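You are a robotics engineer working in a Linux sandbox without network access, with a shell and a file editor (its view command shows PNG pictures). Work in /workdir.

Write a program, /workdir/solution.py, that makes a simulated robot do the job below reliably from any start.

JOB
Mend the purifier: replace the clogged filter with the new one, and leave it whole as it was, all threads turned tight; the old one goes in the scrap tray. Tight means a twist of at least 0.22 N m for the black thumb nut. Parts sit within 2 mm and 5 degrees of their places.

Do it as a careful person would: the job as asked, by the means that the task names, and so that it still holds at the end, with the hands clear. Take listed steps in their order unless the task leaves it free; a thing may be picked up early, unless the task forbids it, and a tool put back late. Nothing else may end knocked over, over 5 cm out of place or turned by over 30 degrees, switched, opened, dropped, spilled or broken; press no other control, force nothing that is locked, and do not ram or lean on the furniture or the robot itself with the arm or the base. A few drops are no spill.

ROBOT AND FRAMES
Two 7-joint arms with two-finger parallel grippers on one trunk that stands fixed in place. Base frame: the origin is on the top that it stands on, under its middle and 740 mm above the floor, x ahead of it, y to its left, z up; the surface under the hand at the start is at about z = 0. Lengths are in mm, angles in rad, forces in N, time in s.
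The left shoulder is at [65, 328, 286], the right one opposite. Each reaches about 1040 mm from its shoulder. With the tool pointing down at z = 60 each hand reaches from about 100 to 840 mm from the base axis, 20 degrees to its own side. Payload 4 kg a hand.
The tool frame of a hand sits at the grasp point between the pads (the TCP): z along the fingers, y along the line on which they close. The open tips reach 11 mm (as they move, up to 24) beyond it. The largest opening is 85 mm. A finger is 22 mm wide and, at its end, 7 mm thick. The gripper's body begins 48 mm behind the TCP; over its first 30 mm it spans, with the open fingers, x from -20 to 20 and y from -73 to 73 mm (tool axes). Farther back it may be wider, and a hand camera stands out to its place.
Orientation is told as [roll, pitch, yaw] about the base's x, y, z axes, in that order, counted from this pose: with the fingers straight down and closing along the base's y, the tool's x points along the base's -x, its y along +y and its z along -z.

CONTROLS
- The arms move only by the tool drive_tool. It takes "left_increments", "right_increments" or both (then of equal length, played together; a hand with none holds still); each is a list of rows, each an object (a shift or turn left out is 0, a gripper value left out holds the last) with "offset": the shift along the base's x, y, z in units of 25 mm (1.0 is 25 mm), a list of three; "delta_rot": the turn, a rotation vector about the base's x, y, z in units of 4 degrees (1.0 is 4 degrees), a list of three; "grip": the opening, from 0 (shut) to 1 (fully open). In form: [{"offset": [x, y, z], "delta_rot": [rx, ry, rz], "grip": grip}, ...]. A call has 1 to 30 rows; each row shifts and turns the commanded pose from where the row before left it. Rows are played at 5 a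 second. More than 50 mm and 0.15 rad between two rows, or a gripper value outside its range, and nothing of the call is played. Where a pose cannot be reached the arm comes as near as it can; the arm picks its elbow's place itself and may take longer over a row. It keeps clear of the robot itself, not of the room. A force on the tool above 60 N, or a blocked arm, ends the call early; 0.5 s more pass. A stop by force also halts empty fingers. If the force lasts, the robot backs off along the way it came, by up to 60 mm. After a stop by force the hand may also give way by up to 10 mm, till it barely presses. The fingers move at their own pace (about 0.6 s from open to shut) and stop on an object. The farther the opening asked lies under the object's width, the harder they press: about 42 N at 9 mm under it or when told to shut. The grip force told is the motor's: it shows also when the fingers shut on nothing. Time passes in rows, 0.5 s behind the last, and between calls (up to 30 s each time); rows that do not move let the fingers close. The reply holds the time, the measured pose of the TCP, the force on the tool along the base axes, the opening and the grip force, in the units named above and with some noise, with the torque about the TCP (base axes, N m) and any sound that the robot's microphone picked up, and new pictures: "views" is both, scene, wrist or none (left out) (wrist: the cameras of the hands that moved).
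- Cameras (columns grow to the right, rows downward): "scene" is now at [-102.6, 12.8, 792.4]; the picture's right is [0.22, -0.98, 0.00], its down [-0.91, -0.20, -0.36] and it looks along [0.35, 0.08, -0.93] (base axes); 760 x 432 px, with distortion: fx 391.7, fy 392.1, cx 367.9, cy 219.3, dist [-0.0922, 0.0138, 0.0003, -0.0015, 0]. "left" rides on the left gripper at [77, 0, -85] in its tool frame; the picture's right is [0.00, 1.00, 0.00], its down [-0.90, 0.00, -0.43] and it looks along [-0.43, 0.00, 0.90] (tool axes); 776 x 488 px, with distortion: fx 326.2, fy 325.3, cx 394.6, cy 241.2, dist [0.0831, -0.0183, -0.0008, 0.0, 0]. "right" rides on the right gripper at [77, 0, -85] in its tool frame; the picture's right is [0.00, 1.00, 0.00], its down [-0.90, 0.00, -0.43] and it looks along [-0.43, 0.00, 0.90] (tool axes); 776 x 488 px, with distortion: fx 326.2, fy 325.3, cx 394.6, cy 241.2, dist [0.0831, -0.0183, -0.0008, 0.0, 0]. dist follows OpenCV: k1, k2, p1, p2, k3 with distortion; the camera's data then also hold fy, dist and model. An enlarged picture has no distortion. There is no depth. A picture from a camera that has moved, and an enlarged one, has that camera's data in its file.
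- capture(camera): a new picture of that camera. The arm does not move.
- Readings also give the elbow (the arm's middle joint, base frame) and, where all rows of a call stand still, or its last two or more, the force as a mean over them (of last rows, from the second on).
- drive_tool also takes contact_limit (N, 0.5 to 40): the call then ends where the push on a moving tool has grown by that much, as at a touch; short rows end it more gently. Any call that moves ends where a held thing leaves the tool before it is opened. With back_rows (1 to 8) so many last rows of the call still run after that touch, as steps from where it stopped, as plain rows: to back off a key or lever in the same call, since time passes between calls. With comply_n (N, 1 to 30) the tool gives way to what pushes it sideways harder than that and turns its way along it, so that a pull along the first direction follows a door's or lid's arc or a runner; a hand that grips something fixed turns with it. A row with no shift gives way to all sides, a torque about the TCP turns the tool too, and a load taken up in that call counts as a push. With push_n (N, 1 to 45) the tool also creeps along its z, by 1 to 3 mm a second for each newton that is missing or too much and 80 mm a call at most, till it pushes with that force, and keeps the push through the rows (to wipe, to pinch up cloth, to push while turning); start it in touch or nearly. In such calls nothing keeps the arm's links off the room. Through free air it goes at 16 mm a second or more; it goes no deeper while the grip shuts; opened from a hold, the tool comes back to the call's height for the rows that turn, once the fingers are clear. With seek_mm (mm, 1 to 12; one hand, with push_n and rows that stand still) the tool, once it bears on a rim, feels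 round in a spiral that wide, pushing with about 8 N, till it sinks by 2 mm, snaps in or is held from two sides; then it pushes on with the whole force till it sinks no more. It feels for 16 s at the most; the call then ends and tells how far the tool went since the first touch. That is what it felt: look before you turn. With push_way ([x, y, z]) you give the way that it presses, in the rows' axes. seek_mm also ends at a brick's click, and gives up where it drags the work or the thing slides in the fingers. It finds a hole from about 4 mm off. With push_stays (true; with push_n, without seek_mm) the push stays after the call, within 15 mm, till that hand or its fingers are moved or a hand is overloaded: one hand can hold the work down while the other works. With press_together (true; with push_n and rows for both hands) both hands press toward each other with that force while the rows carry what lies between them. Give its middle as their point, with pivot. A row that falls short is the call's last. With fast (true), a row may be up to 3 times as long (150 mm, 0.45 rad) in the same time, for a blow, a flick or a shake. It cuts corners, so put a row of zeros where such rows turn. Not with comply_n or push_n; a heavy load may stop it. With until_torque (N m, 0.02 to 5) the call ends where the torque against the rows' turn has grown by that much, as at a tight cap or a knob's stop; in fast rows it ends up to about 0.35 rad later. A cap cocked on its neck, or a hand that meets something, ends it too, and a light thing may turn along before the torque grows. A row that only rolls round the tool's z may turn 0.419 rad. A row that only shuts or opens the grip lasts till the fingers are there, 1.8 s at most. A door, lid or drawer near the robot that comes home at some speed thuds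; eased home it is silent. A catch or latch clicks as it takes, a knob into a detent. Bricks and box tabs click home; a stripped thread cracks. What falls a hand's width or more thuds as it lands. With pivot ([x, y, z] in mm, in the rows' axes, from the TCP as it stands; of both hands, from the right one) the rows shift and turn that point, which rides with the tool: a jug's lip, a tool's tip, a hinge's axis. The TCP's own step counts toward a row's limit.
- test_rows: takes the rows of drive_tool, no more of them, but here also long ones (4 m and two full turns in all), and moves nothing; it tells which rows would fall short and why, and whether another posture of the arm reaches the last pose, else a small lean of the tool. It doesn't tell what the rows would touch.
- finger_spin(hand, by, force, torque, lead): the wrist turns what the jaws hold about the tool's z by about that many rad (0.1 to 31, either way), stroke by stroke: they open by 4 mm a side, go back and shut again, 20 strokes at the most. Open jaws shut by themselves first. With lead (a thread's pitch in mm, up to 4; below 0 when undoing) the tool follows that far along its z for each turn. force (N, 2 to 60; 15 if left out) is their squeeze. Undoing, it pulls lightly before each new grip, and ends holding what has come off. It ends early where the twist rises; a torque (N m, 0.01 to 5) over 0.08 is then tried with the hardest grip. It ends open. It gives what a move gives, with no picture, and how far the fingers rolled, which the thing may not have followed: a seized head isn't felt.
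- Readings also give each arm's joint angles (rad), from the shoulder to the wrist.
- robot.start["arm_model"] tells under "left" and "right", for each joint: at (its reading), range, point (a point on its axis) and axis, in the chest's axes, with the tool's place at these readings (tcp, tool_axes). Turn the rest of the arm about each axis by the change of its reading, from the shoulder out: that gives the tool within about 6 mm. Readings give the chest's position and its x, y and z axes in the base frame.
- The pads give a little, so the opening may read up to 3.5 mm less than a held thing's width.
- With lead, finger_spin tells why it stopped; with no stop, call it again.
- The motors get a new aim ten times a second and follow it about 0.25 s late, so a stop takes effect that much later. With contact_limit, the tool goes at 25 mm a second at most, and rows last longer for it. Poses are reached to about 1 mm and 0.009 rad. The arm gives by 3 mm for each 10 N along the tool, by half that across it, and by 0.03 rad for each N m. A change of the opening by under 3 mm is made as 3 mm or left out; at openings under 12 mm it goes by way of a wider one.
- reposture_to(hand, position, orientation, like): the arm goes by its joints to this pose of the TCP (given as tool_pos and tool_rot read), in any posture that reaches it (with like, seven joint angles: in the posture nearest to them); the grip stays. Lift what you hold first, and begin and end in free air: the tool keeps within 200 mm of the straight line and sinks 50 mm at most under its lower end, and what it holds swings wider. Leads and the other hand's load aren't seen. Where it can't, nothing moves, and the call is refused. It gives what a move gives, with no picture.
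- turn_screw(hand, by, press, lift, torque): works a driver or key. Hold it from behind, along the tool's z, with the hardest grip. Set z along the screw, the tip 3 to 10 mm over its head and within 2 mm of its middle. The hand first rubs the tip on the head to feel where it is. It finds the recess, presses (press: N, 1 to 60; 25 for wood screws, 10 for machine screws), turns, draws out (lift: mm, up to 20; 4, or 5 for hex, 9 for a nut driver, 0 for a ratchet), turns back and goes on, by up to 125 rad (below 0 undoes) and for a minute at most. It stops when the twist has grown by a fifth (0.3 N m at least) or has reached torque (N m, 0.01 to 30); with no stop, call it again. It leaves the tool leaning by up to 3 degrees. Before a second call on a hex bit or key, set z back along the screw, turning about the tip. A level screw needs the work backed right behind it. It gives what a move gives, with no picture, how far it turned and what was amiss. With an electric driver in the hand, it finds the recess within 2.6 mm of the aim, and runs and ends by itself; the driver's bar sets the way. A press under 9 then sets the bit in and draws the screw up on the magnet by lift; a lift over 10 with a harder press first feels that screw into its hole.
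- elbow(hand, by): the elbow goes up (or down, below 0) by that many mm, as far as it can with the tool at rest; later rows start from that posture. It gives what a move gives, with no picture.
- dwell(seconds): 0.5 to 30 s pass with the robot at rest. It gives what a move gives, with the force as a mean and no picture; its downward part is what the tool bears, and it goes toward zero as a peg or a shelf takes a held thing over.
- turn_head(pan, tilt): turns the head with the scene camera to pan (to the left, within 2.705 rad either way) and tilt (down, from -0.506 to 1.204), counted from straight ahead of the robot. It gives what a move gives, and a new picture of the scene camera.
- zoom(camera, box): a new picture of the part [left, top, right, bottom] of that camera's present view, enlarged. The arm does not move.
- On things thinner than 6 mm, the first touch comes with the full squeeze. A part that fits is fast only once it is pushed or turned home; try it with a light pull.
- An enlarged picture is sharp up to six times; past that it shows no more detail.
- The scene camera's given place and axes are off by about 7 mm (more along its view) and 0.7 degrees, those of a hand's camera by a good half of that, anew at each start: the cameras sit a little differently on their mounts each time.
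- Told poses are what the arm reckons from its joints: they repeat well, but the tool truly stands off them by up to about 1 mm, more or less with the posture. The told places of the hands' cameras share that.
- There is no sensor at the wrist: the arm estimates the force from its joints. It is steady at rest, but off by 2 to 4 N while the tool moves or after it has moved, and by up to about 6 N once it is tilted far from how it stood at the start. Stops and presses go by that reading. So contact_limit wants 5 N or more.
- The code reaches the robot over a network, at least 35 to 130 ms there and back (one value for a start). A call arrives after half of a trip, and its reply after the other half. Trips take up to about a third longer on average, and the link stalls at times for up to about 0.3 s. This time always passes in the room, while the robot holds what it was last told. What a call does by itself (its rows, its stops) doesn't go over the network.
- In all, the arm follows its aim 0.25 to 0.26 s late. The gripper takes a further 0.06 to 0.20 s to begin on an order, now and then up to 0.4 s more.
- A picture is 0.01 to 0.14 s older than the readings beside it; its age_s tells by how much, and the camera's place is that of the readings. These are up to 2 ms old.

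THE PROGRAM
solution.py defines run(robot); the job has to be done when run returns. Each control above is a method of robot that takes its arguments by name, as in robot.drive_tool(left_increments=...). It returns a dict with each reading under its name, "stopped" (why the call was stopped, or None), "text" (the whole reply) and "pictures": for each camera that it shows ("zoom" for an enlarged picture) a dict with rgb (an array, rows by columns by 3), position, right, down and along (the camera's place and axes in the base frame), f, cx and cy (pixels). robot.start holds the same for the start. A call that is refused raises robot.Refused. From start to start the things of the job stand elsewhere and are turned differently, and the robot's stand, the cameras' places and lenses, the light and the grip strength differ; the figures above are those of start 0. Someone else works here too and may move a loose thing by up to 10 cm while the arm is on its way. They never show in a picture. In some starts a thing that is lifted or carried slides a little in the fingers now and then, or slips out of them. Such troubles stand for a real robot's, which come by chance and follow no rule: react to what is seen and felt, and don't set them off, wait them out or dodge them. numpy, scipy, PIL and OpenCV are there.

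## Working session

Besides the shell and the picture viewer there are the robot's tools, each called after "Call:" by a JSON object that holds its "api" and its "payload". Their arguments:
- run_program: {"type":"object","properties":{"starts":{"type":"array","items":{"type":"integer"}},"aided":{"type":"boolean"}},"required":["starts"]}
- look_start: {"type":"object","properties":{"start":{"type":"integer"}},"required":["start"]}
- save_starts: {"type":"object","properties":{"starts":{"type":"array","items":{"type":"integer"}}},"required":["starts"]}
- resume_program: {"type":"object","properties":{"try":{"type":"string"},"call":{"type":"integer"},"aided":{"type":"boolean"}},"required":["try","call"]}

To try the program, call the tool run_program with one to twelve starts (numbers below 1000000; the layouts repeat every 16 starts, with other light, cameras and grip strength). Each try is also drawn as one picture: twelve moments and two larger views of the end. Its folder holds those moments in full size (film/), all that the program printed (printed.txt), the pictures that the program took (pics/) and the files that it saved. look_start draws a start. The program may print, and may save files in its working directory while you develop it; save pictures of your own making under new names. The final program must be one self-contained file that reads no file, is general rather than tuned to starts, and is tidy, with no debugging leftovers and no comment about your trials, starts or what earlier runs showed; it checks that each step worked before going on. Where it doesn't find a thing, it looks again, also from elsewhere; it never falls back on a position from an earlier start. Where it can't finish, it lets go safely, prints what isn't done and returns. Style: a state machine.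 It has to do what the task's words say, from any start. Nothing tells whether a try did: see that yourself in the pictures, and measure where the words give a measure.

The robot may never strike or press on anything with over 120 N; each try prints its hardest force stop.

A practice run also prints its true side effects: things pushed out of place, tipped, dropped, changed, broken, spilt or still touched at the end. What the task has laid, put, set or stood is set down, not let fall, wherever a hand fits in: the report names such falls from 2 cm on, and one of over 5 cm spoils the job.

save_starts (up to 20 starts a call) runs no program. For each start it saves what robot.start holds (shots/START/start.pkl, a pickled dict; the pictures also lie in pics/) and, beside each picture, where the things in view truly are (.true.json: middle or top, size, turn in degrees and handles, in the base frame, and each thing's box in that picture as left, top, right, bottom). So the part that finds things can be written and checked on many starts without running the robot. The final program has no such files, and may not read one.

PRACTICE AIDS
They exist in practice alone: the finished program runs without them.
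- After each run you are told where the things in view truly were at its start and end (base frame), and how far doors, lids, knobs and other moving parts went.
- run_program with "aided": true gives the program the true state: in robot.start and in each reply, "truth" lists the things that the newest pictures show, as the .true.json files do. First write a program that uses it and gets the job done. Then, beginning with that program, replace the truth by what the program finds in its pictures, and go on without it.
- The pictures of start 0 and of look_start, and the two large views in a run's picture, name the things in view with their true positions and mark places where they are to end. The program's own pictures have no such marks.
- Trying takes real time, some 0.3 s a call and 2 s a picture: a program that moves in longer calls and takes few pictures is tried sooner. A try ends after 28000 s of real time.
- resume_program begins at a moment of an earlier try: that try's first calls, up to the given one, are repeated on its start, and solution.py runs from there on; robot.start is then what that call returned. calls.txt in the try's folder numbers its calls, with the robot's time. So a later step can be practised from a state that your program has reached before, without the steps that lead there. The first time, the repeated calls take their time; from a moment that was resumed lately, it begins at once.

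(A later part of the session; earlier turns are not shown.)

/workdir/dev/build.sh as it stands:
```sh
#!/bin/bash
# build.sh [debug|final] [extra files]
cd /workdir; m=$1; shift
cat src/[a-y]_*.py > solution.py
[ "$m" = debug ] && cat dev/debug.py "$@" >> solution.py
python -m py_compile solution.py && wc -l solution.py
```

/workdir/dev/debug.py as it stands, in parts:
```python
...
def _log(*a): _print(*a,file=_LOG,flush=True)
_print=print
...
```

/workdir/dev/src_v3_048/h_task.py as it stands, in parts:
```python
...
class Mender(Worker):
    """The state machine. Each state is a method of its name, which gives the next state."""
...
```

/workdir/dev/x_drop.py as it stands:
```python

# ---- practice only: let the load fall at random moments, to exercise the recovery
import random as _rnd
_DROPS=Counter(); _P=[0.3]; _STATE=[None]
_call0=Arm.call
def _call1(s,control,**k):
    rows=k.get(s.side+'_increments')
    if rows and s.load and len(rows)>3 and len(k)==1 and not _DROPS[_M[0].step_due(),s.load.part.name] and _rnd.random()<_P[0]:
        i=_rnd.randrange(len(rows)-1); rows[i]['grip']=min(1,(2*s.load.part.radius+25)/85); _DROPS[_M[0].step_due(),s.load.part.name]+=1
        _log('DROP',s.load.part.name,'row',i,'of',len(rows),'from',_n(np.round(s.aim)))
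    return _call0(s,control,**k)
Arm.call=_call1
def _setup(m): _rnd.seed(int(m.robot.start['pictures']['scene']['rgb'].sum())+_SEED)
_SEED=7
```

```bash
cd /workdir; grep -n "=====\|PRINT\|DROP\|MAKEOUT\|FIND thumb\|capt" runs/048_start228/log.txt | sed -n '/DROP thumb/,$p' | cut -c1-210 | tail -110; cat dev/x_resume.py
```

```text
236:174 capt H[227 103]z0y-87 F[227 103]z34y-90 G[329 -224]z0y-101 N[184 219]z0y5TILT180 O[181 -80]z4y-69 T[181 -81]z0y-88
241:===== fit_guard ['new filter']
248:181 capt H[227 103]z0y-87 F[227 103]z34y-90 G[329 -224]z0y-101 N[184 219]z0y5TILT180 O[181 -80]z4y-69 T[181 -81]z0y-88
253:184 capt H[227 103]z0y-87 F[227 103]z34y-90 G[329 -224]z0y-101 N[184 219]z0y5TILT180 O[181 -80]z4y-69 T[181 -81]z0y-88
262:DROP filter guard row 0 of 7 from [329 -224 33 -1 0]
264:PRINT Setback while trying to put the guard back: the filter guard has slipped out of the fingers
265:===== recover ['new filter']
266:===== search ['new filter']
267:192 capt H[227 103]z0y-87 F[227 103]z34y-90 G[331 -225]z0y-100 N[184 219]z0y5TILT180 O[181 -80]z4y-69 T[181 -81]z0y-88
274:198 capt H[227 103]z0y-87 F[227 103]z34y-90 G[331 -225]z0y-100 N[184 219]z0y5TILT180 O[181 -80]z4y-69 T[181 -81]z0y-88
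279:203 capt H[227 103]z0y-87 F[227 103]z34y-90 G[331 -225]z0y-100 N[184 219]z0y5TILT180 O[181 -80]z4y-69 T[181 -81]z0y-88
280:   MAKEOUT filter guard [331 -225 0] [331.2 -225.4 28] yaw -1 tilt -0 sup 0.00 truth ([331.0, -225.0, 28.0], 0) 7.0s
281:===== fit_guard ['new filter']
286:208 capt H[227 103]z0y-87 F[227 103]z34y-90 G[331 -225]z0y-100 N[184 219]z0y5TILT180 O[181 -80]z4y-69 T[181 -81]z0y-88
293:213 capt H[227 103]z0y-87 F[227 103]z34y-90 G[331 -225]z0y-100 N[184 219]z0y5TILT180 O[181 -80]z4y-69 T[181 -81]z0y-88
303:221 capt H[227 103]z0y-87 F[227 103]z34y-90 G[228 103]z130y-130 N[184 219]z0y5TILT180 O[181 -80]z4y-69 T[181 -81]z0y-88
312:226 capt H[227 103]z0y-87 F[227 103]z34y-90 G[228 103]z34y-130 N[184 219]z0y5TILT180 O[181 -80]z4y-69 T[181 -81]z0y-88
317:===== fit_nut ['new filter', 'filter guard']
321:230 capt H[227 103]z0y-87 F[227 103]z34y-90 G[228 103]z34y-130 N[184 219]z0y5TILT180 O[181 -80]z4y-69 T[181 -81]z0y-88
322:   FIND thumb nut r16 [183.9 219.8 9] yaw 180 tilt 180 sup 0.88 n1 err [-0.1 0.8 0] 0.6s
328:235 capt H[227 103]z0y-87 F[227 103]z34y-90 G[228 103]z34y-130 N[184 219]z0y5TILT180 O[181 -80]z4y-69 T[181 -81]z0y-88
329:   FIND thumb nut r16 [184.9 219.9 9] yaw 360 tilt 180 sup 0.96 n1 err [0.9 0.9 0] 0.6s
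336:DROP thumb nut row 1 of 7 from [185 220 30 -2 0]
338:PRINT Setback while trying to put the thumb nut back: the thumb nut has slipped out of the fingers
339:===== recover ['new filter', 'filter guard']
340:===== search ['new filter', 'filter guard']
341:242 capt H[227 103]z0y-87 F[227 103]z34y-90 G[228 103]z34y-130 N[185 230]z0y8TILT180 O[181 -80]z4y-69 T[181 -81]z0y-88
342:   FIND thumb nut r120 [185.6 230.3 9] yaw -0 tilt 180 sup 0.88 n1 err [0.6 0.3 0] 4.6s
346:246 capt H[227 103]z0y-87 F[227 103]z34y-90 G[228 103]z34y-130 N[185 230]z0y8TILT180 O[181 -80]z4y-69 T[181 -81]z0y-88
353:253 capt H[227 103]z0y-87 F[227 103]z34y-90 G[228 103]z34y-130 N[185 230]z0y8TILT180 O[181 -80]z4y-69 T[181 -81]z0y-88
354:   MAKEOUT thumb nut [186 230 0] [185.1 230 9] yaw -1 tilt 180 sup 0.00 truth ([185.0, 230.0, 9.0], 180) 7.5s
355:===== fit_nut ['new filter', 'filter guard']
359:257 capt H[227 103]z0y-87 F[227 103]z34y-90 G[228 103]z34y-130 N[185 230]z0y8TILT180 O[181 -80]z4y-69 T[181 -81]z0y-88
360:   FIND thumb nut r16 [185.6 230.3 9] yaw 179 tilt 180 sup 0.89 n1 err [0.6 0.3 0] 0.2s
365:261 capt H[227 103]z0y-87 F[227 103]z34y-90 G[228 103]z34y-130 N[185 230]z0y8TILT180 O[181 -80]z4y-69 T[181 -81]z0y-88
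366:   FIND thumb nut r16 [186.3 230.5 9] yaw 359 tilt 180 sup 0.94 n1 err [1.3 0.5 0] 0.2s
377:271 capt H[227 103]z0y-87 F[227 103]z34y-90 G[228 103]z34y-130 N[100 184]z135y-51TILT180 O[181 -80]z4y-69 T[181 -81]z0y-88
384:276 capt H[227 103]z0y-87 F[227 103]z34y-90 G[228 103]z34y-130 N[100 184]z0y-51TILT180 O[181 -80]z4y-69 T[181 -81]z0y-88
385:   FIND thumb nut r16 [100.2 184 9] yaw 30 tilt 180 sup 0.78 n1 err [0.2 -0 0] 0.6s
392:282 capt H[227 103]z0y-87 F[227 103]z34y-90 G[228 103]z34y-130 N[100 184]z0y-51TILT180 O[181 -80]z4y-69 T[181 -81]z0y-88
393:   FIND thumb nut r16 [99.3 183.3 9] yaw 210 tilt 180 sup 0.79 n1 err [-0.7 -0.7 0] 0.7s
397:285 capt H[227 103]z0y-87 F[227 103]z34y-90 G[228 103]z34y-130 N[100 184]z0y-51TILT180 O[181 -80]z4y-69 T[181 -81]z0y-88
398:   FIND thumb nut r16 [100 182.8 9] yaw 390 tilt 180 sup 0.82 n2 err [-0 -1.2 0] 0.5s
422:308 capt H[227 103]z0y-87 F[227 103]z34y-90 G[228 103]z34y-130 N[101 185]z135y120TILT90 O[181 -80]z4y-69 T[181 -81]z0y-88
431:315 capt H[227 103]z0y-87 F[227 103]z34y-90 G[228 103]z34y-130 N[101 184]z-6y120TILT90 O[181 -80]z4y-69 T[181 -81]z0y-88
432:   FIND thumb nut r16 none err None 0.2s
433:   FIND thumb nut r130 none err None 1.2s
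434:PRINT Setback while trying to put the thumb nut back: the thumb nut is not in sight
435:===== recover ['new filter', 'filter guard']
436:===== search ['new filter', 'filter guard']
437:316 capt H[227 103]z0y-87 F[227 103]z34y-90 G[228 103]z34y-130 N[101 184]z-6y120TILT90 O[181 -80]z4y-69 T[181 -81]z0y-88
438:   FIND thumb nut r120 none err None 8.0s
457:334 capt H[227 103]z0y-87 F[227 103]z34y-90 G[228 103]z34y-130 N[101 184]z-6y120TILT90 O[181 -80]z4y-69 T[181 -81]z0y-88
465:342 capt H[227 103]z0y-87 F[227 103]z34y-90 G[228 103]z34y-130 N[101 184]z-6y120TILT90 O[181 -80]z4y-69 T[181 -81]z0y-88
466:   MAKEOUT thumb nut [101 188 0] [99 182 17.7] yaw 31 tilt 90 sup 0.00 truth ([101.0, 184.0, 18.0], 90) 6.3s
467:===== fit_nut ['new filter', 'filter guard']
476:351 capt H[227 103]z0y-87 F[227 103]z34y-90 G[228 103]z34y-130 N[101 184]z-6y120TILT90 O[181 -80]z4y-69 T[181 -81]z0y-88
477:   FIND thumb nut r16 [97.2 180.9 17.7] yaw 29 tilt 90 sup 0.69 n1 err [-3.8 -3.1 -0.3] 0.3s
483:356 capt H[227 103]z0y-87 F[227 103]z34y-90 G[228 103]z34y-130 N[101 184]z-6y120TILT90 O[181 -80]z4y-69 T[181 -81]z0y-88
484:   FIND thumb nut r16 [98.2 180.8 17.7] yaw 29 tilt 90 sup 0.84 n1 err [-2.8 -3.2 -0.3] 0.2s
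503:374 capt H[227 103]z0y-87 F[227 103]z34y-90 G[228 103]z34y-130 N[101 184]z143y-69TILT179 O[181 -80]z4y-69 T[181 -81]z0y-88
512:381 capt H[227 103]z0y-87 F[227 103]z34y-90 G[228 103]z34y-130 N[101 186]z0y-69TILT180 O[181 -80]z4y-69 T[181 -81]z0y-88
513:   FIND thumb nut r16 [100.3 186.3 9] yaw -0 tilt 0 sup 0.76 n1 err [-0.7 0.3 0] 0.2s
520:387 capt H[227 103]z0y-87 F[227 103]z34y-90 G[228 103]z34y-130 N[101 186]z0y-69TILT180 O[181 -80]z4y-69 T[181 -81]z0y-88
521:   FIND thumb nut r16 none err None 0.2s
522:   FIND thumb nut r130 none err None 0.9s
525:390 capt H[227 103]z0y-87 F[227 103]z34y-90 G[228 103]z34y-130 N[101 186]z0y-69TILT180 O[181 -80]z4y-69 T[181 -81]z0y-88
526:   FIND thumb nut r16 none err None 0.2s
527:   FIND thumb nut r130 none err None 0.7s
528:PRINT Setback while trying to put the thumb nut back: the thumb nut is not in sight
529:===== recover ['new filter', 'filter guard']
530:===== search ['new filter', 'filter guard']
531:391 capt H[227 103]z0y-87 F[227 103]z34y-90 G[228 103]z34y-130 N[101 186]z0y-69TILT180 O[181 -80]z4y-69 T[181 -81]z0y-88
532:   FIND thumb nut r120 [100.9 185.8 9] yaw -0 tilt 180 sup 0.91 n2 err [-0.1 -0.2 0] 3.7s
540:399 capt H[227 103]z0y-87 F[227 103]z34y-90 G[228 103]z34y-130 N[101 186]z0y-69TILT180 O[181 -80]z4y-69 T[181 -81]z0y-88
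547:406 capt H[227 103]z0y-87 F[227 103]z34y-90 G[228 103]z34y-130 N[101 186]z0y-69TILT180 O[181 -80]z4y-69 T[181 -81]z0y-88
548:   MAKEOUT thumb nut [101 186 0] [100.8 185.9 9] yaw 1 tilt 180 sup 0.00 truth ([101.0, 186.0, 9.0], 180) 6.3s
549:===== fit_nut ['new filter', 'filter guard']
558:415 capt H[227 103]z0y-87 F[227 103]z34y-90 G[228 103]z34y-130 N[101 186]z0y-69TILT180 O[181 -80]z4y-69 T[181 -81]z0y-88
559:   FIND thumb nut r16 [100.8 185 9] yaw 181 tilt 180 sup 0.74 n1 err [-0.2 -1 0] 0.3s
563:418 capt H[227 103]z0y-87 F[227 103]z34y-90 G[228 103]z34y-130 N[101 186]z0y-69TILT180 O[181 -80]z4y-69 T[181 -81]z0y-88
564:   FIND thumb nut r16 [101.3 185.1 9] yaw 361 tilt 180 sup 0.79 n2 err [0.3 -0.9 0] 0.3s
583:436 capt H[227 103]z0y-87 F[227 103]z34y-90 G[228 103]z34y-130 N[101 183]z134y120TILT90 O[181 -80]z4y-69 T[181 -81]z0y-88
592:443 capt H[227 103]z0y-87 F[227 103]z34y-90 G[228 103]z34y-130 N[114 161]z-7y120TILT90 O[181 -80]z4y-69 T[181 -81]z0y-88
593:   FIND thumb nut r16 none err None 0.3s
594:   FIND thumb nut r130 none err None 1.6s
595:PRINT Setback while trying to put the thumb nut back: the thumb nut is not in sight
596:===== recover ['new filter', 'filter guard']
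597:===== search ['new filter', 'filter guard']
598:444 capt H[227 103]z0y-87 F[227 103]z34y-90 G[228 103]z34y-130 N[114 161]z-7y120TILT90 O[181 -80]z4y-69 T[181 -81]z0y-88
599:   FIND thumb nut r120 none err None 8.9s
619:463 capt H[227 103]z0y-87 F[227 103]z34y-90 G[228 103]z34y-130 N[114 161]z-7y120TILT90 O[181 -80]z4y-69 T[181 -81]z0y-88
630:474 capt H[227 103]z0y-87 F[227 103]z34y-90 G[228 103]z34y-130 N[114 161]z-7y120TILT90 O[181 -80]z4y-69 T[181 -81]z0y-88
631:   MAKEOUT thumb nut [93 208 0] [114 161.3 17.7] yaw 211 tilt 90 sup 0.00 truth ([114.0, 161.0, 18.0], 90) 12.1s
632:===== fit_nut ['new filter', 'filter guard']
633:PRINT Setback while trying to put the thumb nut back: no way for the right hand to [109.0, 158.0, 18.0]
634:===== recover ['new filter', 'filter guard']
642:===== survey ['new filter', 'filter guard']
648:487 capt H[227 103]z0y-87 F[227 103]z34y-90 G[228 103]z34y-130 N[114 161]z-7y120TILT90 O[181 -80]z4y-69 T[181 -81]z0y-88
652:490 capt H[227 103]z0y-87 F[227 103]z34y-90 G[228 103]z34y-130 N[114 161]z-7y120TILT90 O[181 -80]z4y-69 T[181 -81]z0y-88
657:494 capt H[227 103]z0y-87 F[227 103]z34y-90 G[228 103]z34y-130 N[114 161]z-7y120TILT90 O[181 -80]z4y-69 T[181 -81]z0y-88
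662:498 capt H[227 103]z0y-87 F[227 103]z34y-90 G[228 103]z34y-130 N[114 161]z-7y120TILT90 O[181 -80]z4y-69 T[181 -81]z0y-88
666:501 capt H[227 103]z0y-87 F[227 103]z34y-90 G[228 103]z34y-130 N[114 161]z-7y120TILT90 O[181 -80]z4y-69 T[181 -81]z0y-88
669:===== fit_nut ['new filter', 'filter guard']
670:PRINT Setback while trying to put the thumb nut back: no way for the left hand to [109.0, 158.0, 18.0]
671:===== recover ['new filter', 'filter guard']
679:===== fit_nut ['new filter', 'filter guard']
682:PRINT Setback while trying to put the thumb nut back: no way for the right hand to [109.0, 158.0, 18.0]
683:===== give_up ['new filter', 'filter guard']
684:PRINT Not done: put the thumb nut back; run the thumb nut down its thread; turn the thumb nut tight

# ---- practice only: rebuild what the program knew at a call of an earlier try, and drop parts on purpose
import glob as _glob, json as _json
def _loadpic(p):
    j=_json.load(open(p[:-4]+'.json')); j['rgb']=cv2.imread(p)[:,:,::-1]; j.setdefault('f',j.get('fx')); return j
def _restore(m,folder,n,lost=()):
    d='/workdir/runs/'+folder; E=[e for e in _pk.load(open(d+'/finds.pkl','rb')) if e['n']<=n]
    T={}
    for e in E: T.update(e['all'])
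    v=View(_loadpic([x for x in sorted(_glob.glob(d+'/pics/*_scene.png')) if '000_' not in x][0]))
    for t in (HOUSING,TRAY,NEW_FILTER):
        for p in m.bench.sightings(v,t,Room.CENTRE,380,[(0.,0.)])[:1]: m.bench.note(t,p)
    m.room=Room(v,m.places,[a.shoulder for a in m.arms])
    off=(np.array(E[0]['all'][_NAMES[HOUSING]]['centre'])-m.places[HOUSING].position)*FLAT; m.scene_offset=off; m.room.shift(off)
    m.arms.sort(key=lambda a:a.shoulder[1]*m.places[HOUSING].position[1]); m.arm=m.arms[0]; m.arms[1].parked=True; m.robot.side=m.arm.side
    m.arm.mount=[e['mount'] for e in E if e['mount'] is not None][-1]
    for p in PARTS: m.bench.forget(p)
    for t in (HOUSING,TRAY): x=T[_NAMES[t]]; m.places[t]=Place(np.array(x['centre'])*FLAT,math.radians(x['yaw']))
    for p in (OLD_FILTER,NEW_FILTER,GUARD,NUT):
        if p in lost: continue
        x=T.get(_NAMES[p]); c=np.array(x['centre']) if x else m.places[HOUSING].position
        m.bench.note(p,p.resting(c,round(x['foot_top_z'][0]) if x else p.seat,m.arm.aim[3]))
    m.scrapped=OLD_FILTER in m.places and m.bench.lies_in(OLD_FILTER,TRAY)
    s=Mender.survey
    def first(self): Mender.survey=s; return self.due()
    Mender.survey=first
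class _Enough(BaseException): pass
def _stop_at(name):
    def g(s): raise _Enough()
    setattr(Mender,name,g)
_run0=run
def run(robot):
    try: _run0(robot)
    except _Enough:
        _M[0].arm.look(); _print('reached the end of the experiment'); _pk.dump(_DATA,open('finds.pkl','wb'))
```

```bash
cd /workdir; cat > dev/x_stop.py <<'EOF'

class _Enough(BaseException): pass
def _enough(s): raise _Enough()
Mender.run_nut_down=_enough
_run0=run
def run(robot):
    try: _run0(robot)
    except _Enough:
        _print('reached the end of the experiment'); _pk.dump(_DATA,open('finds.pkl','wb'))
def print(*a,**k):
    import sys
    e=sys.exc_info()[1]
    if e is not None and not isinstance(e,Setback): _log(_tb.format_exc())
    _log('PRINT',*a)
    if not isinstance(e,Setback): _print(*a,**k)
EOF
dev/build.sh debug dev/x_drop.py dev/x_stop.py
```

```text
1964 solution.py
```

Call:
{"api": "run_program", "payload": {"starts": [1008,1009,1010,1011,1013,1014,1015,1017,1018,1019,1020,1022], "aided": true}}

```text
start 1008: the program ran to its end; ended at 1096 s after 560 calls; force stops 0; side effects: none; picture: runs/051_start1008/film.png
truly, at the start (base frame, mm): blue purifier housing middle [230.0, 61.0, 51.0], turned -73.0 degrees; new filter middle [209.0, 206.0, 20.0], turned 58.0 degrees; steel filter guard middle [230.0, 61.0, 62.0], turned -73.0 degrees; black thumb nut middle [230.0, 61.0, 99.0], turned -73.0 degrees; clogged filter middle [230.0, 61.0, 54.0], turned -73.0 degrees; scrap top [226.0, -160.0, 4.0], turned -54.0 degrees; leaflet middle [462.0, -80.0, 133.0], turned -82.0 degrees; scrap tray middle [226.0, -160.0, 18.0], turned -54.0 degrees; small white push button middle [303.0, 480.0, 18.0], turned -90.0 degrees; yellow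 push button middle [228.0, 445.0, 18.0], turned -90.0 degrees; blue push button middle [228.0, 515.0, 18.0], turned -90.0 degrees
truly, at the end (base frame, mm): blue purifier housing middle [232.0, 62.0, 51.0], turned -73.0 degrees; new filter middle [232.0, 62.0, 54.0], turned 58.0 degrees; steel filter guard middle [232.0, 62.0, 62.0], turned -72.0 degrees; black thumb nut middle [232.0, 62.0, 107.0], turned 135.0 degrees; clogged filter middle [225.0, -160.0, 24.0], turned -69.0 degrees; scrap top [225.0, -160.0, 4.0], turned -54.0 degrees; scrap tray middle [225.0, -160.0, 18.0], turned -54.0 degrees; leaflet middle [462.0, -80.0, 133.0], turned -82.0 degrees; yellow push button middle [228.0, 445.0, 18.0], turned -90.0 degrees; blue push button middle [148.0, 445.0, 18.0], turned -90.0 degrees
reached the end of the experiment

start 1009: the program ran to its end; ended at 877 s after 432 calls; force stops 0; side effects: none; picture: runs/051_start1009/film.png
truly, at the start (base frame, mm): blue purifier housing middle [182.0, 70.0, 51.0], turned -107.0 degrees; new filter middle [86.0, 211.0, 20.0], turned -39.0 degrees; steel filter guard middle [182.0, 70.0, 62.0], turned -107.0 degrees; black thumb nut middle [182.0, 70.0, 99.0], turned -107.0 degrees; clogged filter middle [182.0, 70.0, 54.0], turned -107.0 degrees; scrap top [151.0, -155.0, 4.0], turned -107.0 degrees; leaflet middle [453.0, 84.0, 133.0], turned -74.0 degrees; small white push button middle [303.0, 530.0, 18.0], turned -90.0 degrees; scrap tray middle [151.0, -155.0, 18.0], turned -107.0 degrees; yellow push button middle [228.0, 495.0, 18.0], turned -90.0 degrees
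truly, at the end (base frame, mm): blue purifier housing middle [182.0, 70.0, 51.0], turned -107.0 degrees; new filter middle [182.0, 69.0, 54.0], turned -86.0 degrees; steel filter guard middle [182.0, 70.0, 62.0], turned -141.0 degrees; black thumb nut middle [182.0, 70.0, 107.0], turned 175.0 degrees; clogged filter middle [151.0, -155.0, 24.0], turned -169.0 degrees; scrap top [151.0, -155.0, 4.0], turned -107.0 degrees; scrap tray middle [151.0, -155.0, 18.0], turned -107.0 degrees; leaflet middle [453.0, 84.0, 133.0], turned -74.0 degrees
reached the end of the experiment

start 1010: the program ran to its end; ended at 652 s after 286 calls; force stops 0; side effects: ft clogged was dropped, not set down; picture: runs/051_start1010/film.png
truly, at the start (base frame, mm): blue purifier housing middle [184.0, 72.0, 51.0], turned -76.0 degrees; new filter middle [235.0, 265.0, 20.0], turned -33.0 degrees; steel filter guard middle [184.0, 72.0, 62.0], turned -76.0 degrees; black thumb nut middle [184.0, 72.0, 99.0], turned -76.0 degrees; clogged filter middle [184.0, 72.0, 54.0], turned -76.0 degrees; scrap top [152.0, -122.0, 4.0], turned -62.0 degrees; leaflet middle [467.0, 30.0, 133.0], turned -92.0 degrees; leaflet middle [466.0, 770.0, 133.0], turned -90.0 degrees; small white push button middle [303.0, 530.0, 18.0], turned -90.0 degrees; yellow push button middle [228.0, 495.0, 18.0], turned -90.0 degrees; blue push button middle [228.0, 565.0, 18.0], turned -90.0 degrees; scrap tray middle [152.0, -122.0, 18.0], turned -62.0 degrees
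truly, at the end (base frame, mm): blue purifier housing middle [184.0, 73.0, 51.0], turned -76.0 degrees; new filter middle [184.0, 73.0, 54.0], turned -33.0 degrees; steel filter guard middle [317.0, -27.0, 35.0], turned 146.0 degrees; black thumb nut middle [141.0, 233.0, 18.0], turned 72.0 degrees; clogged filter middle [144.0, -127.0, 24.0], turned -76.0 degrees; scrap top [146.0, -126.0, 4.0], turned -65.0 degrees; leaflet middle [467.0, 30.0, 133.0], turned -92.0 degrees; scrap tray middle [146.0, -126.0, 18.0], turned -65.0 degrees
Not done: put the guard back; put the thumb nut back; run the thumb nut down its thread; turn the thumb nut tight

start 1011: the program ran to its end; ended at 811 s after 417 calls; force stops 0; side effects: ft clogged was dropped, not set down; picture: runs/051_start1011/film.png
truly, at the start (base frame, mm): blue purifier housing middle [160.0, 16.0, 51.0], turned -97.0 degrees; new filter middle [59.0, 190.0, 20.0], turned 125.0 degrees; steel filter guard middle [160.0, 16.0, 62.0], turned -97.0 degrees; black thumb nut middle [160.0, 16.0, 99.0], turned -97.0 degrees; scrap top [203.0, -193.0, 4.0], turned -84.0 degrees; leaflet middle [413.0, 155.0, 133.0], turned -103.0 degrees; scrap tray middle [203.0, -193.0, 18.0], turned -84.0 degrees; small white push button middle [303.0, 480.0, 18.0], turned -90.0 degrees; yellow push button middle [228.0, 445.0, 18.0], turned -90.0 degrees
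truly, at the end (base frame, mm): blue purifier housing middle [159.0, 17.0, 51.0], turned -97.0 degrees; new filter middle [158.0, 16.0, 54.0], turned 126.0 degrees; steel filter guard middle [159.0, 17.0, 62.0], turned -75.0 degrees; black thumb nut middle [159.0, 17.0, 107.0], turned 45.0 degrees; clogged filter middle [204.0, -196.0, 24.0], turned 47.0 degrees; scrap top [203.0, -195.0, 4.0], turned -85.0 degrees; scrap tray middle [203.0, -195.0, 18.0], turned -85.0 degrees; leaflet middle [413.0, 155.0, 133.0], turned -103.0 degrees
reached the end of the experiment

start 1013: the program ran to its end; ended at 720 s after 355 calls; force stops 0; side effects: none; picture: runs/051_start1013/film.png
truly, at the start (base frame, mm): blue purifier housing middle [252.0, 55.0, 51.0], turned -82.0 degrees; new filter middle [193.0, 205.0, 20.0], turned 17.0 degrees; steel filter guard middle [252.0, 55.0, 62.0], turned -82.0 degrees; black thumb nut middle [252.0, 55.0, 99.0], turned -82.0 degrees; clogged filter middle [252.0, 55.0, 54.0], turned -82.0 degrees; scrap top [68.0, -171.0, 4.0], turned -81.0 degrees; leaflet middle [440.0, 53.0, 133.0], turned -90.0 degrees; small white push button middle [303.0, 480.0, 18.0], turned -90.0 degrees; yellow push button middle [228.0, 445.0, 18.0], turned -90.0 degrees; blue push button middle [228.0, 515.0, 18.0], turned -90.0 degrees
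truly, at the end (base frame, mm): blue purifier housing middle [254.0, 55.0, 51.0], turned -83.0 degrees; new filter middle [254.0, 54.0, 54.0], turned 13.0 degrees; steel filter guard middle [254.0, 55.0, 62.0], turned -70.0 degrees; black thumb nut middle [254.0, 55.0, 107.0], turned -31.0 degrees; clogged filter middle [68.0, -171.0, 24.0], turned -97.0 degrees; scrap top [68.0, -171.0, 4.0], turned -81.0 degrees; leaflet middle [440.0, 53.0, 133.0], turned -90.0 degrees; scrap tray middle [68.0, -171.0, 18.0], turned -81.0 degrees; yellow push button middle [228.0, 445.0, 18.0], turned -90.0 degrees
reached the end of the experiment

start 1014: the program ran to its end; ended at 842 s after 401 calls; force stops 0; side effects: none; picture: runs/051_start1014/film.png
truly, at the start (base frame, mm): blue purifier housing middle [206.0, 57.0, 51.0], turned -122.0 degrees; new filter middle [49.0, 184.0, 20.0], turned 122.0 degrees; steel filter guard middle [206.0, 57.0, 62.0], turned -122.0 degrees; black thumb nut middle [206.0, 57.0, 99.0], turned -122.0 degrees; clogged filter middle [206.0, 57.0, 54.0], turned -122.0 degrees; scrap top [82.0, -166.0, 4.0], turned -76.0 degrees; leaflet middle [444.0, 141.0, 133.0], turned -100.0 degrees; small white push button middle [303.0, 480.0, 18.0], turned -90.0 degrees; yellow push button middle [228.0, 445.0, 18.0], turned -90.0 degrees; leaflet middle [467.0, 720.0, 133.0], turned -90.0 degrees; blue push button middle [228.0, 515.0, 18.0], turned -90.0 degrees; scrap tray middle [82.0, -166.0, 18.0], turned -76.0 degrees
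truly, at the end (base frame, mm): blue purifier housing middle [206.0, 57.0, 51.0], turned -122.0 degrees; new filter middle [206.0, 58.0, 54.0], turned -25.0 degrees; steel filter guard middle [301.0, -109.0, 35.0], turned 59.0 degrees; black thumb nut middle [192.0, 160.0, 9.0], turned -156.0 degrees; clogged filter middle [82.0, -167.0, 24.0], turned -93.0 degrees; scrap top [82.0, -166.0, 4.0], turned -76.0 degrees; leaflet middle [445.0, 142.0, 133.0], turned -99.0 degrees
Not done: put the guard back; put the thumb nut back; run the thumb nut down its thread; turn the thumb nut tight

start 1015: the program ran to its end; ended at 721 s after 351 calls; force stops 0; side effects: none; picture: runs/051_start1015/film.png
truly, at the start (base frame, mm): blue purifier housing middle [203.0, 77.0, 51.0], turned -117.0 degrees; new filter middle [70.0, 236.0, 20.0], turned 166.0 degrees; steel filter guard middle [203.0, 77.0, 62.0], turned -117.0 degrees; black thumb nut middle [203.0, 77.0, 99.0], turned -117.0 degrees; clogged filter middle [203.0, 77.0, 54.0], turned -117.0 degrees; scrap top [129.0, -114.0, 4.0], turned -95.0 degrees; leaflet middle [408.0, -4.0, 133.0], turned -90.0 degrees; small white push button middle [303.0, 480.0, 18.0], turned -90.0 degrees; scrap tray middle [129.0, -114.0, 18.0], turned -95.0 degrees; leaflet middle [467.0, 720.0, 133.0], turned -90.0 degrees; yellow push button middle [228.0, 445.0, 18.0], turned -90.0 degrees; blue push button middle [228.0, 515.0, 18.0], turned -90.0 degrees
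truly, at the end (base frame, mm): blue purifier housing middle [203.0, 77.0, 51.0], turned -117.0 degrees; new filter middle [203.0, 77.0, 54.0], turned 166.0 degrees; steel filter guard middle [203.0, 77.0, 62.0], turned -152.0 degrees; black thumb nut middle [203.0, 77.0, 107.0], turned -125.0 degrees; clogged filter middle [129.0, -114.0, 24.0], turned -162.0 degrees; scrap top [129.0, -114.0, 4.0], turned -95.0 degrees; leaflet middle [408.0, -4.0, 133.0], turned -90.0 degrees; scrap tray middle [129.0, -114.0, 18.0], turned -95.0 degrees; yellow push button middle [228.0, 445.0, 18.0], turned -90.0 degrees; small white push button middle [303.0, 480.0, 18.0], turned -90.0 degrees
reached the end of the experiment

start 1017: the program ran to its end; ended at 1065 s after 609 calls; force stops 0; side effects: none; picture: runs/051_start1017/film.png
truly, at the start (base frame, mm): blue purifier housing middle [212.0, 95.0, 51.0], turned -96.0 degrees; new filter middle [83.0, 226.0, 20.0], turned 76.0 degrees; steel filter guard middle [212.0, 95.0, 62.0], turned -96.0 degrees; black thumb nut middle [212.0, 95.0, 99.0], turned -96.0 degrees; clogged filter middle [212.0, 95.0, 54.0], turned -96.0 degrees; scrap top [146.0, -150.0, 4.0], turned -112.0 degrees; leaflet middle [426.0, -55.0, 133.0], turned -99.0 degrees; leaflet middle [466.0, 720.0, 133.0], turned -90.0 degrees; small white push button middle [303.0, 480.0, 18.0], turned -90.0 degrees; scrap tray middle [146.0, -150.0, 18.0], turned -112.0 degrees; yellow push button middle [228.0, 445.0, 18.0], turned -90.0 degrees; blue push button middle [228.0, 515.0, 18.0], turned -90.0 degrees
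truly, at the end (base frame, mm): blue purifier housing middle [214.0, 95.0, 51.0], turned -97.0 degrees; new filter middle [214.0, 95.0, 54.0], turned 33.0 degrees; steel filter guard middle [214.0, 95.0, 62.0], turned -109.0 degrees; black thumb nut middle [214.0, 95.0, 107.0], turned 120.0 degrees; clogged filter middle [147.0, -150.0, 24.0], turned -157.0 degrees; scrap top [146.0, -150.0, 4.0], turned -112.0 degrees; leaflet middle [426.0, -55.0, 133.0], turned -99.0 degrees; scrap tray middle [146.0, -150.0, 18.0], turned -112.0 degrees; yellow push button middle [228.0, 445.0, 18.0], turned -90.0 degrees; blue push button middle [148.0, 445.0, 18.0], turned -90.0 degrees; small white push button middle [303.0, 480.0, 18.0], turned -90.0 degrees
reached the end of the experiment

start 1018: the program ran to its end; ended at 1728 s after 764 calls; force stops 0; side effects: ft guard on the floor; picture: runs/051_start1018/film.png
truly, at the start (base frame, mm): blue purifier housing middle [178.0, -104.0, 51.0], turned 69.0 degrees; new filter middle [183.0, -265.0, 20.0], turned 94.0 degrees; steel filter guard middle [178.0, -104.0, 62.0], turned 69.0 degrees; black thumb nut middle [178.0, -104.0, 99.0], turned 69.0 degrees; scrap top [11.0, -148.0, 4.0], turned 83.0 degrees
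truly, at the end (base frame, mm): steel filter guard middle [283.0, 160.0, -712.0], turned 159.0 degrees; clogged filter middle [10.0, -149.0, 24.0], turned 178.0 degrees; scrap top [11.0, -148.0, 4.0], turned 83.0 degrees; leaflet middle [-190.0, -142.0, 133.0], turned 96.0 degrees; scrap tray middle [11.0, -148.0, 18.0], turned 83.0 degrees; yellow push button middle [22.0, -495.0, 18.0], turned 90.0 degrees; small white push button middle [-53.0, -530.0, 18.0], turned 90.0 degrees; blue push button middle [22.0, -565.0, 18.0], turned 90.0 degrees; red push button middle [102.0, -565.0, 18.0], turned 90.0 degrees
Not done: put the guard back; put the thumb nut back; run the thumb nut down its thread; turn the thumb nut tight

start 1019: the program ran to its end; ended at 792 s after 339 calls; force stops 0; side effects: none; picture: runs/051_start1019/film.png
truly, at the start (base frame, mm): blue purifier housing middle [181.0, 37.0, 51.0], turned -88.0 degrees; new filter middle [63.0, 115.0, 20.0], turned -10.0 degrees; steel filter guard middle [181.0, 37.0, 62.0], turned -88.0 degrees; black thumb nut middle [181.0, 37.0, 99.0], turned -88.0 degrees; scrap top [239.0, -166.0, 4.0], turned -74.0 degrees; leaflet middle [469.0, 135.0, 133.0], turned -94.0 degrees; scrap tray middle [239.0, -166.0, 18.0], turned -74.0 degrees; small white push button middle [303.0, 480.0, 18.0], turned -90.0 degrees
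truly, at the end (base frame, mm): blue purifier housing middle [182.0, 38.0, 51.0], turned -89.0 degrees; new filter middle [182.0, 38.0, 54.0], turned -3.0 degrees; steel filter guard middle [338.0, 178.0, 28.0], turned -93.0 degrees; black thumb nut middle [174.0, 118.0, 9.0], turned -101.0 degrees; clogged filter middle [238.0, -167.0, 24.0], turned -88.0 degrees; scrap top [239.0, -166.0, 4.0], turned -74.0 degrees; leaflet middle [469.0, 135.0, 133.0], turned -94.0 degrees; scrap tray middle [239.0, -166.0, 18.0], turned -74.0 degrees
Not done: put the guard back; put the thumb nut back; run the thumb nut down its thread; turn the thumb nut tight

start 1020: the program ran to its end; ended at 2688 s after 1458 calls; force stops 0; side effects: ft nut on the floor; picture: runs/051_start1020/film.png
truly, at the start (base frame, mm): blue purifier housing middle [170.0, 53.0, 51.0], turned -43.0 degrees; new filter middle [170.0, 216.0, 20.0], turned 176.0 degrees; steel filter guard middle [170.0, 53.0, 62.0], turned -43.0 degrees; black thumb nut middle [170.0, 53.0, 99.0], turned -43.0 degrees; clogged filter middle [170.0, 53.0, 54.0], turned -43.0 degrees; scrap top [126.0, -172.0, 4.0], turned -112.0 degrees; leaflet middle [372.0, -61.0, 133.0], turned -90.0 degrees; small white push button middle [303.0, 480.0, 18.0], turned -90.0 degrees; leaflet middle [466.0, 720.0, 133.0], turned -90.0 degrees; yellow push button middle [228.0, 445.0, 18.0], turned -90.0 degrees; blue push button middle [228.0, 515.0, 18.0], turned -90.0 degrees; scrap tray middle [126.0, -172.0, 18.0], turned -112.0 degrees
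truly, at the end (base frame, mm): blue purifier housing middle [171.0, 53.0, 51.0], turned -44.0 degrees; new filter middle [171.0, 53.0, 54.0], turned 176.0 degrees; steel filter guard middle [172.0, 53.0, 62.0], turned 49.0 degrees; clogged filter middle [125.0, -174.0, 24.0], turned -114.0 degrees; scrap top [125.0, -174.0, 4.0], turned -111.0 degrees; scrap tray middle [125.0, -174.0, 18.0], turned -111.0 degrees
Not done: put the thumb nut back; run the thumb nut down its thread; turn the thumb nut tight

start 1022: the program ran to its end; ended at 850 s after 480 calls; force stops 0; side effects: none; picture: runs/051_start1022/film.png
truly, at the start (base frame, mm): blue purifier housing middle [77.0, -160.0, 51.0], turned 90.0 degrees; new filter middle [160.0, -322.0, 20.0], turned -120.0 degrees; steel filter guard middle [77.0, -160.0, 62.0], turned 90.0 degrees; black thumb nut middle [77.0, -160.0, 99.0], turned 90.0 degrees; scrap top [166.0, 52.0, 4.0], turned 122.0 degrees
truly, at the end (base frame, mm): blue purifier housing middle [78.0, -160.0, 51.0], turned 90.0 degrees; new filter middle [78.0, -160.0, 54.0], turned -124.0 degrees; steel filter guard middle [78.0, -160.0, 62.0], turned 106.0 degrees; black thumb nut middle [78.0, -160.0, 107.0], turned 41.0 degrees; clogged filter middle [166.0, 53.0, 24.0], turned 91.0 degrees; scrap top [166.0, 53.0, 4.0], turned 122.0 degrees; scrap tray middle [166.0, 53.0, 18.0], turned 122.0 degrees; leaflet middle [-210.0, -56.0, 133.0], turned 88.0 degrees; yellow push button middle [22.0, -495.0, 18.0], turned 90.0 degrees; small white push button middle [-53.0, -530.0, 18.0], turned 90.0 degrees; blue push button middle [22.0, -565.0, 18.0], turned 90.0 degrees
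reached the end of the experiment
```

```bash
cd /workdir; dev/build.sh final >/dev/null; for s in 1010 1014 1019; do echo "#### $s"; grep -n "PRINT\|DROP\|MAKEOUT" runs/051_start$s/log.txt | cut -c1-190 | tail -16; done; grep -c DROP runs/051_start*/log.txt | awk -F: '{s+=$2} END{print s" drops"}'; python - <<'EOF'
from PIL import Image
import glob
m=Image.new('RGB',(1520,864))
for i,s in enumerate((1010,1014,1019)):
    f=sorted(glob.glob(f'/workdir/runs/051_start{s}/film/*.png'))[-1]
    m.paste(Image.open(f).resize((760,432)),((i%2)*760,(i//2)*432))
m.save('/tmp/m.png')
EOF
```

```text
#### 1010
118:PRINT Setback while trying to take the guard off: the filter guard has slipped out of the fingers
133:   MAKEOUT filter guard [266 -100 0] [266.3 -101.2 28] yaw -9 tilt 180 sup 0.00 truth ([266.0, -100.0, 28.0], 180) 19.4s
157:DROP clogged filter row 1 of 5 from [154 -124 165 4 -0]
159:PRINT Setback while trying to put the clogged filter in the scrap tray: the clogged filter has slipped out of the fingers
176:   MAKEOUT clogged filter [150 -126 0] [149.6 -126 24] yaw -3 tilt -0 sup 0.00 truth ([149.0, -125.0, 24.0], 0) 5.5s
265:DROP filter guard row 2 of 4 from [268 -98 32 4 -1]
267:PRINT Setback while trying to put the guard back: the filter guard has slipped out of the fingers
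296:   MAKEOUT filter guard [212 -132 0] none truth ([317.0, -27.0, 35.0], 90) 9.8s
308:   MAKEOUT filter guard [300 -24 0] [317.2 -28.2 35] yaw 236 tilt 90 sup 0.00 truth ([317.0, -27.0, 35.0], 90) 15.6s
310:PRINT Setback while trying to put the guard back: no way for the right hand to [318.0, -27.0, 35.0]
346:PRINT Setback while trying to put the guard back: no way for the left hand to [318.0, -27.0, 35.0]
358:PRINT Setback while trying to put the guard back: no way for the right hand to [318.0, -27.0, 35.0]
370:PRINT Setback while trying to put the guard back: no way for the left hand to [318.0, -27.0, 35.0]
381:PRINT Setback while trying to put the guard back: no way for the right hand to [318.0, -27.0, 35.0]
393:PRINT Setback while trying to put the guard back: no way for the left hand to [318.0, -27.0, 35.0]
395:PRINT Not done: put the guard back; put the thumb nut back; run the thumb nut down its thread; turn the thumb nut tight
#### 1014
182:   MAKEOUT clogged filter [167 -69 0] [167.1 -68.2 20] yaw -2 tilt 0 sup 0.00 truth ([167.0, -69.0, 20.0], 0) 6.6s
237:DROP new filter row 6 of 9 from [49 184 165 -3 0]
239:PRINT Setback while trying to put the new filter on: the new filter has slipped out of the fingers
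253:   MAKEOUT new filter [206 58 0] none truth ([49.0, 161.0, 20.0], 180) 8.7s
278:   MAKEOUT new filter [51 164 0] [48.4 161.8 20] yaw 0 tilt 0 sup 0.00 truth ([49.0, 161.0, 20.0], 180) 3.8s
337:DROP filter guard row 4 of 7 from [311 -180 33 -1 0]
339:PRINT Setback while trying to put the guard back: the filter guard has slipped out of the fingers
366:   MAKEOUT filter guard [307 -44 0] [280 -55.3 25.2] yaw 245 tilt 162 sup 0.57 truth ([283.0, -50.0, 28.0], 180) 41.6s
381:PRINT Setback while trying to put the guard back: the filter guard is not in sight
400:   MAKEOUT filter guard [285 -47 0] [283.9 -49.1 28] yaw 1 tilt 180 sup 0.00 truth ([283.0, -50.0, 28.0], 180) 21.8s
458:PRINT Setback while trying to put the guard back: no way for the right hand to [303.0, -110.0, 35.0]
497:PRINT Setback while trying to put the guard back: no way for the left hand to [303.0, -110.0, 35.0]
509:PRINT Setback while trying to put the guard back: no way for the right hand to [303.0, -110.0, 35.0]
521:PRINT Setback while trying to put the guard back: no way for the left hand to [303.0, -110.0, 35.0]
532:PRINT Setback while trying to put the guard back: no way for the right hand to [303.0, -110.0, 35.0]
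534:PRINT Not done: put the guard back; put the thumb nut back; run the thumb nut down its thread; turn the thumb nut tight
#### 1019
170:   MAKEOUT filter guard [235 240 0] [235.6 238.9 28] yaw -3 tilt 0 sup 0.00 truth ([235.0, 239.0, 28.0], 0) 13.6s
223:PRINT Setback while trying to put the new filter on: the new filter has moved
291:DROP filter guard row 2 of 9 from [234 238 165 -0 0]
293:PRINT Setback while trying to put the guard back: the filter guard has slipped out of the fingers
308:   MAKEOUT filter guard [182 38 0] none truth ([338.0, 178.0, 28.0], 180) 60.1s
330:   MAKEOUT filter guard [209 42 0] none truth ([338.0, 178.0, 28.0], 180) 27.0s
342:   MAKEOUT filter guard [165 114 0] none truth ([338.0, 178.0, 28.0], 180) 27.3s
353:   MAKEOUT filter guard [65 110 0] none truth ([338.0, 178.0, 28.0], 180) 25.5s
369:   MAKEOUT filter guard [325 174 0] [341.4 183.8 26.1] yaw 76 tilt 163 sup 0.52 truth ([338.0, 178.0, 28.0], 180) 28.7s
371:PRINT Setback while trying to put the guard back: no way for the right hand to [341.0, 184.0, 25.0]
408:PRINT Setback while trying to put the guard back: no way for the left hand to [341.0, 184.0, 25.0]
420:PRINT Setback while trying to put the guard back: no way for the right hand to [341.0, 184.0, 25.0]
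431:PRINT Setback while trying to put the guard back: no way for the left hand to [341.0, 184.0, 25.0]
442:PRINT Setback while trying to put the guard back: no way for the right hand to [341.0, 184.0, 25.0]
453:PRINT Setback while trying to put the guard back: no way for the left hand to [341.0, 184.0, 25.0]
455:PRINT Not done: put the guard back; put the thumb nut back; run the thumb nut down its thread; turn the thumb nut tight
46 drops
```

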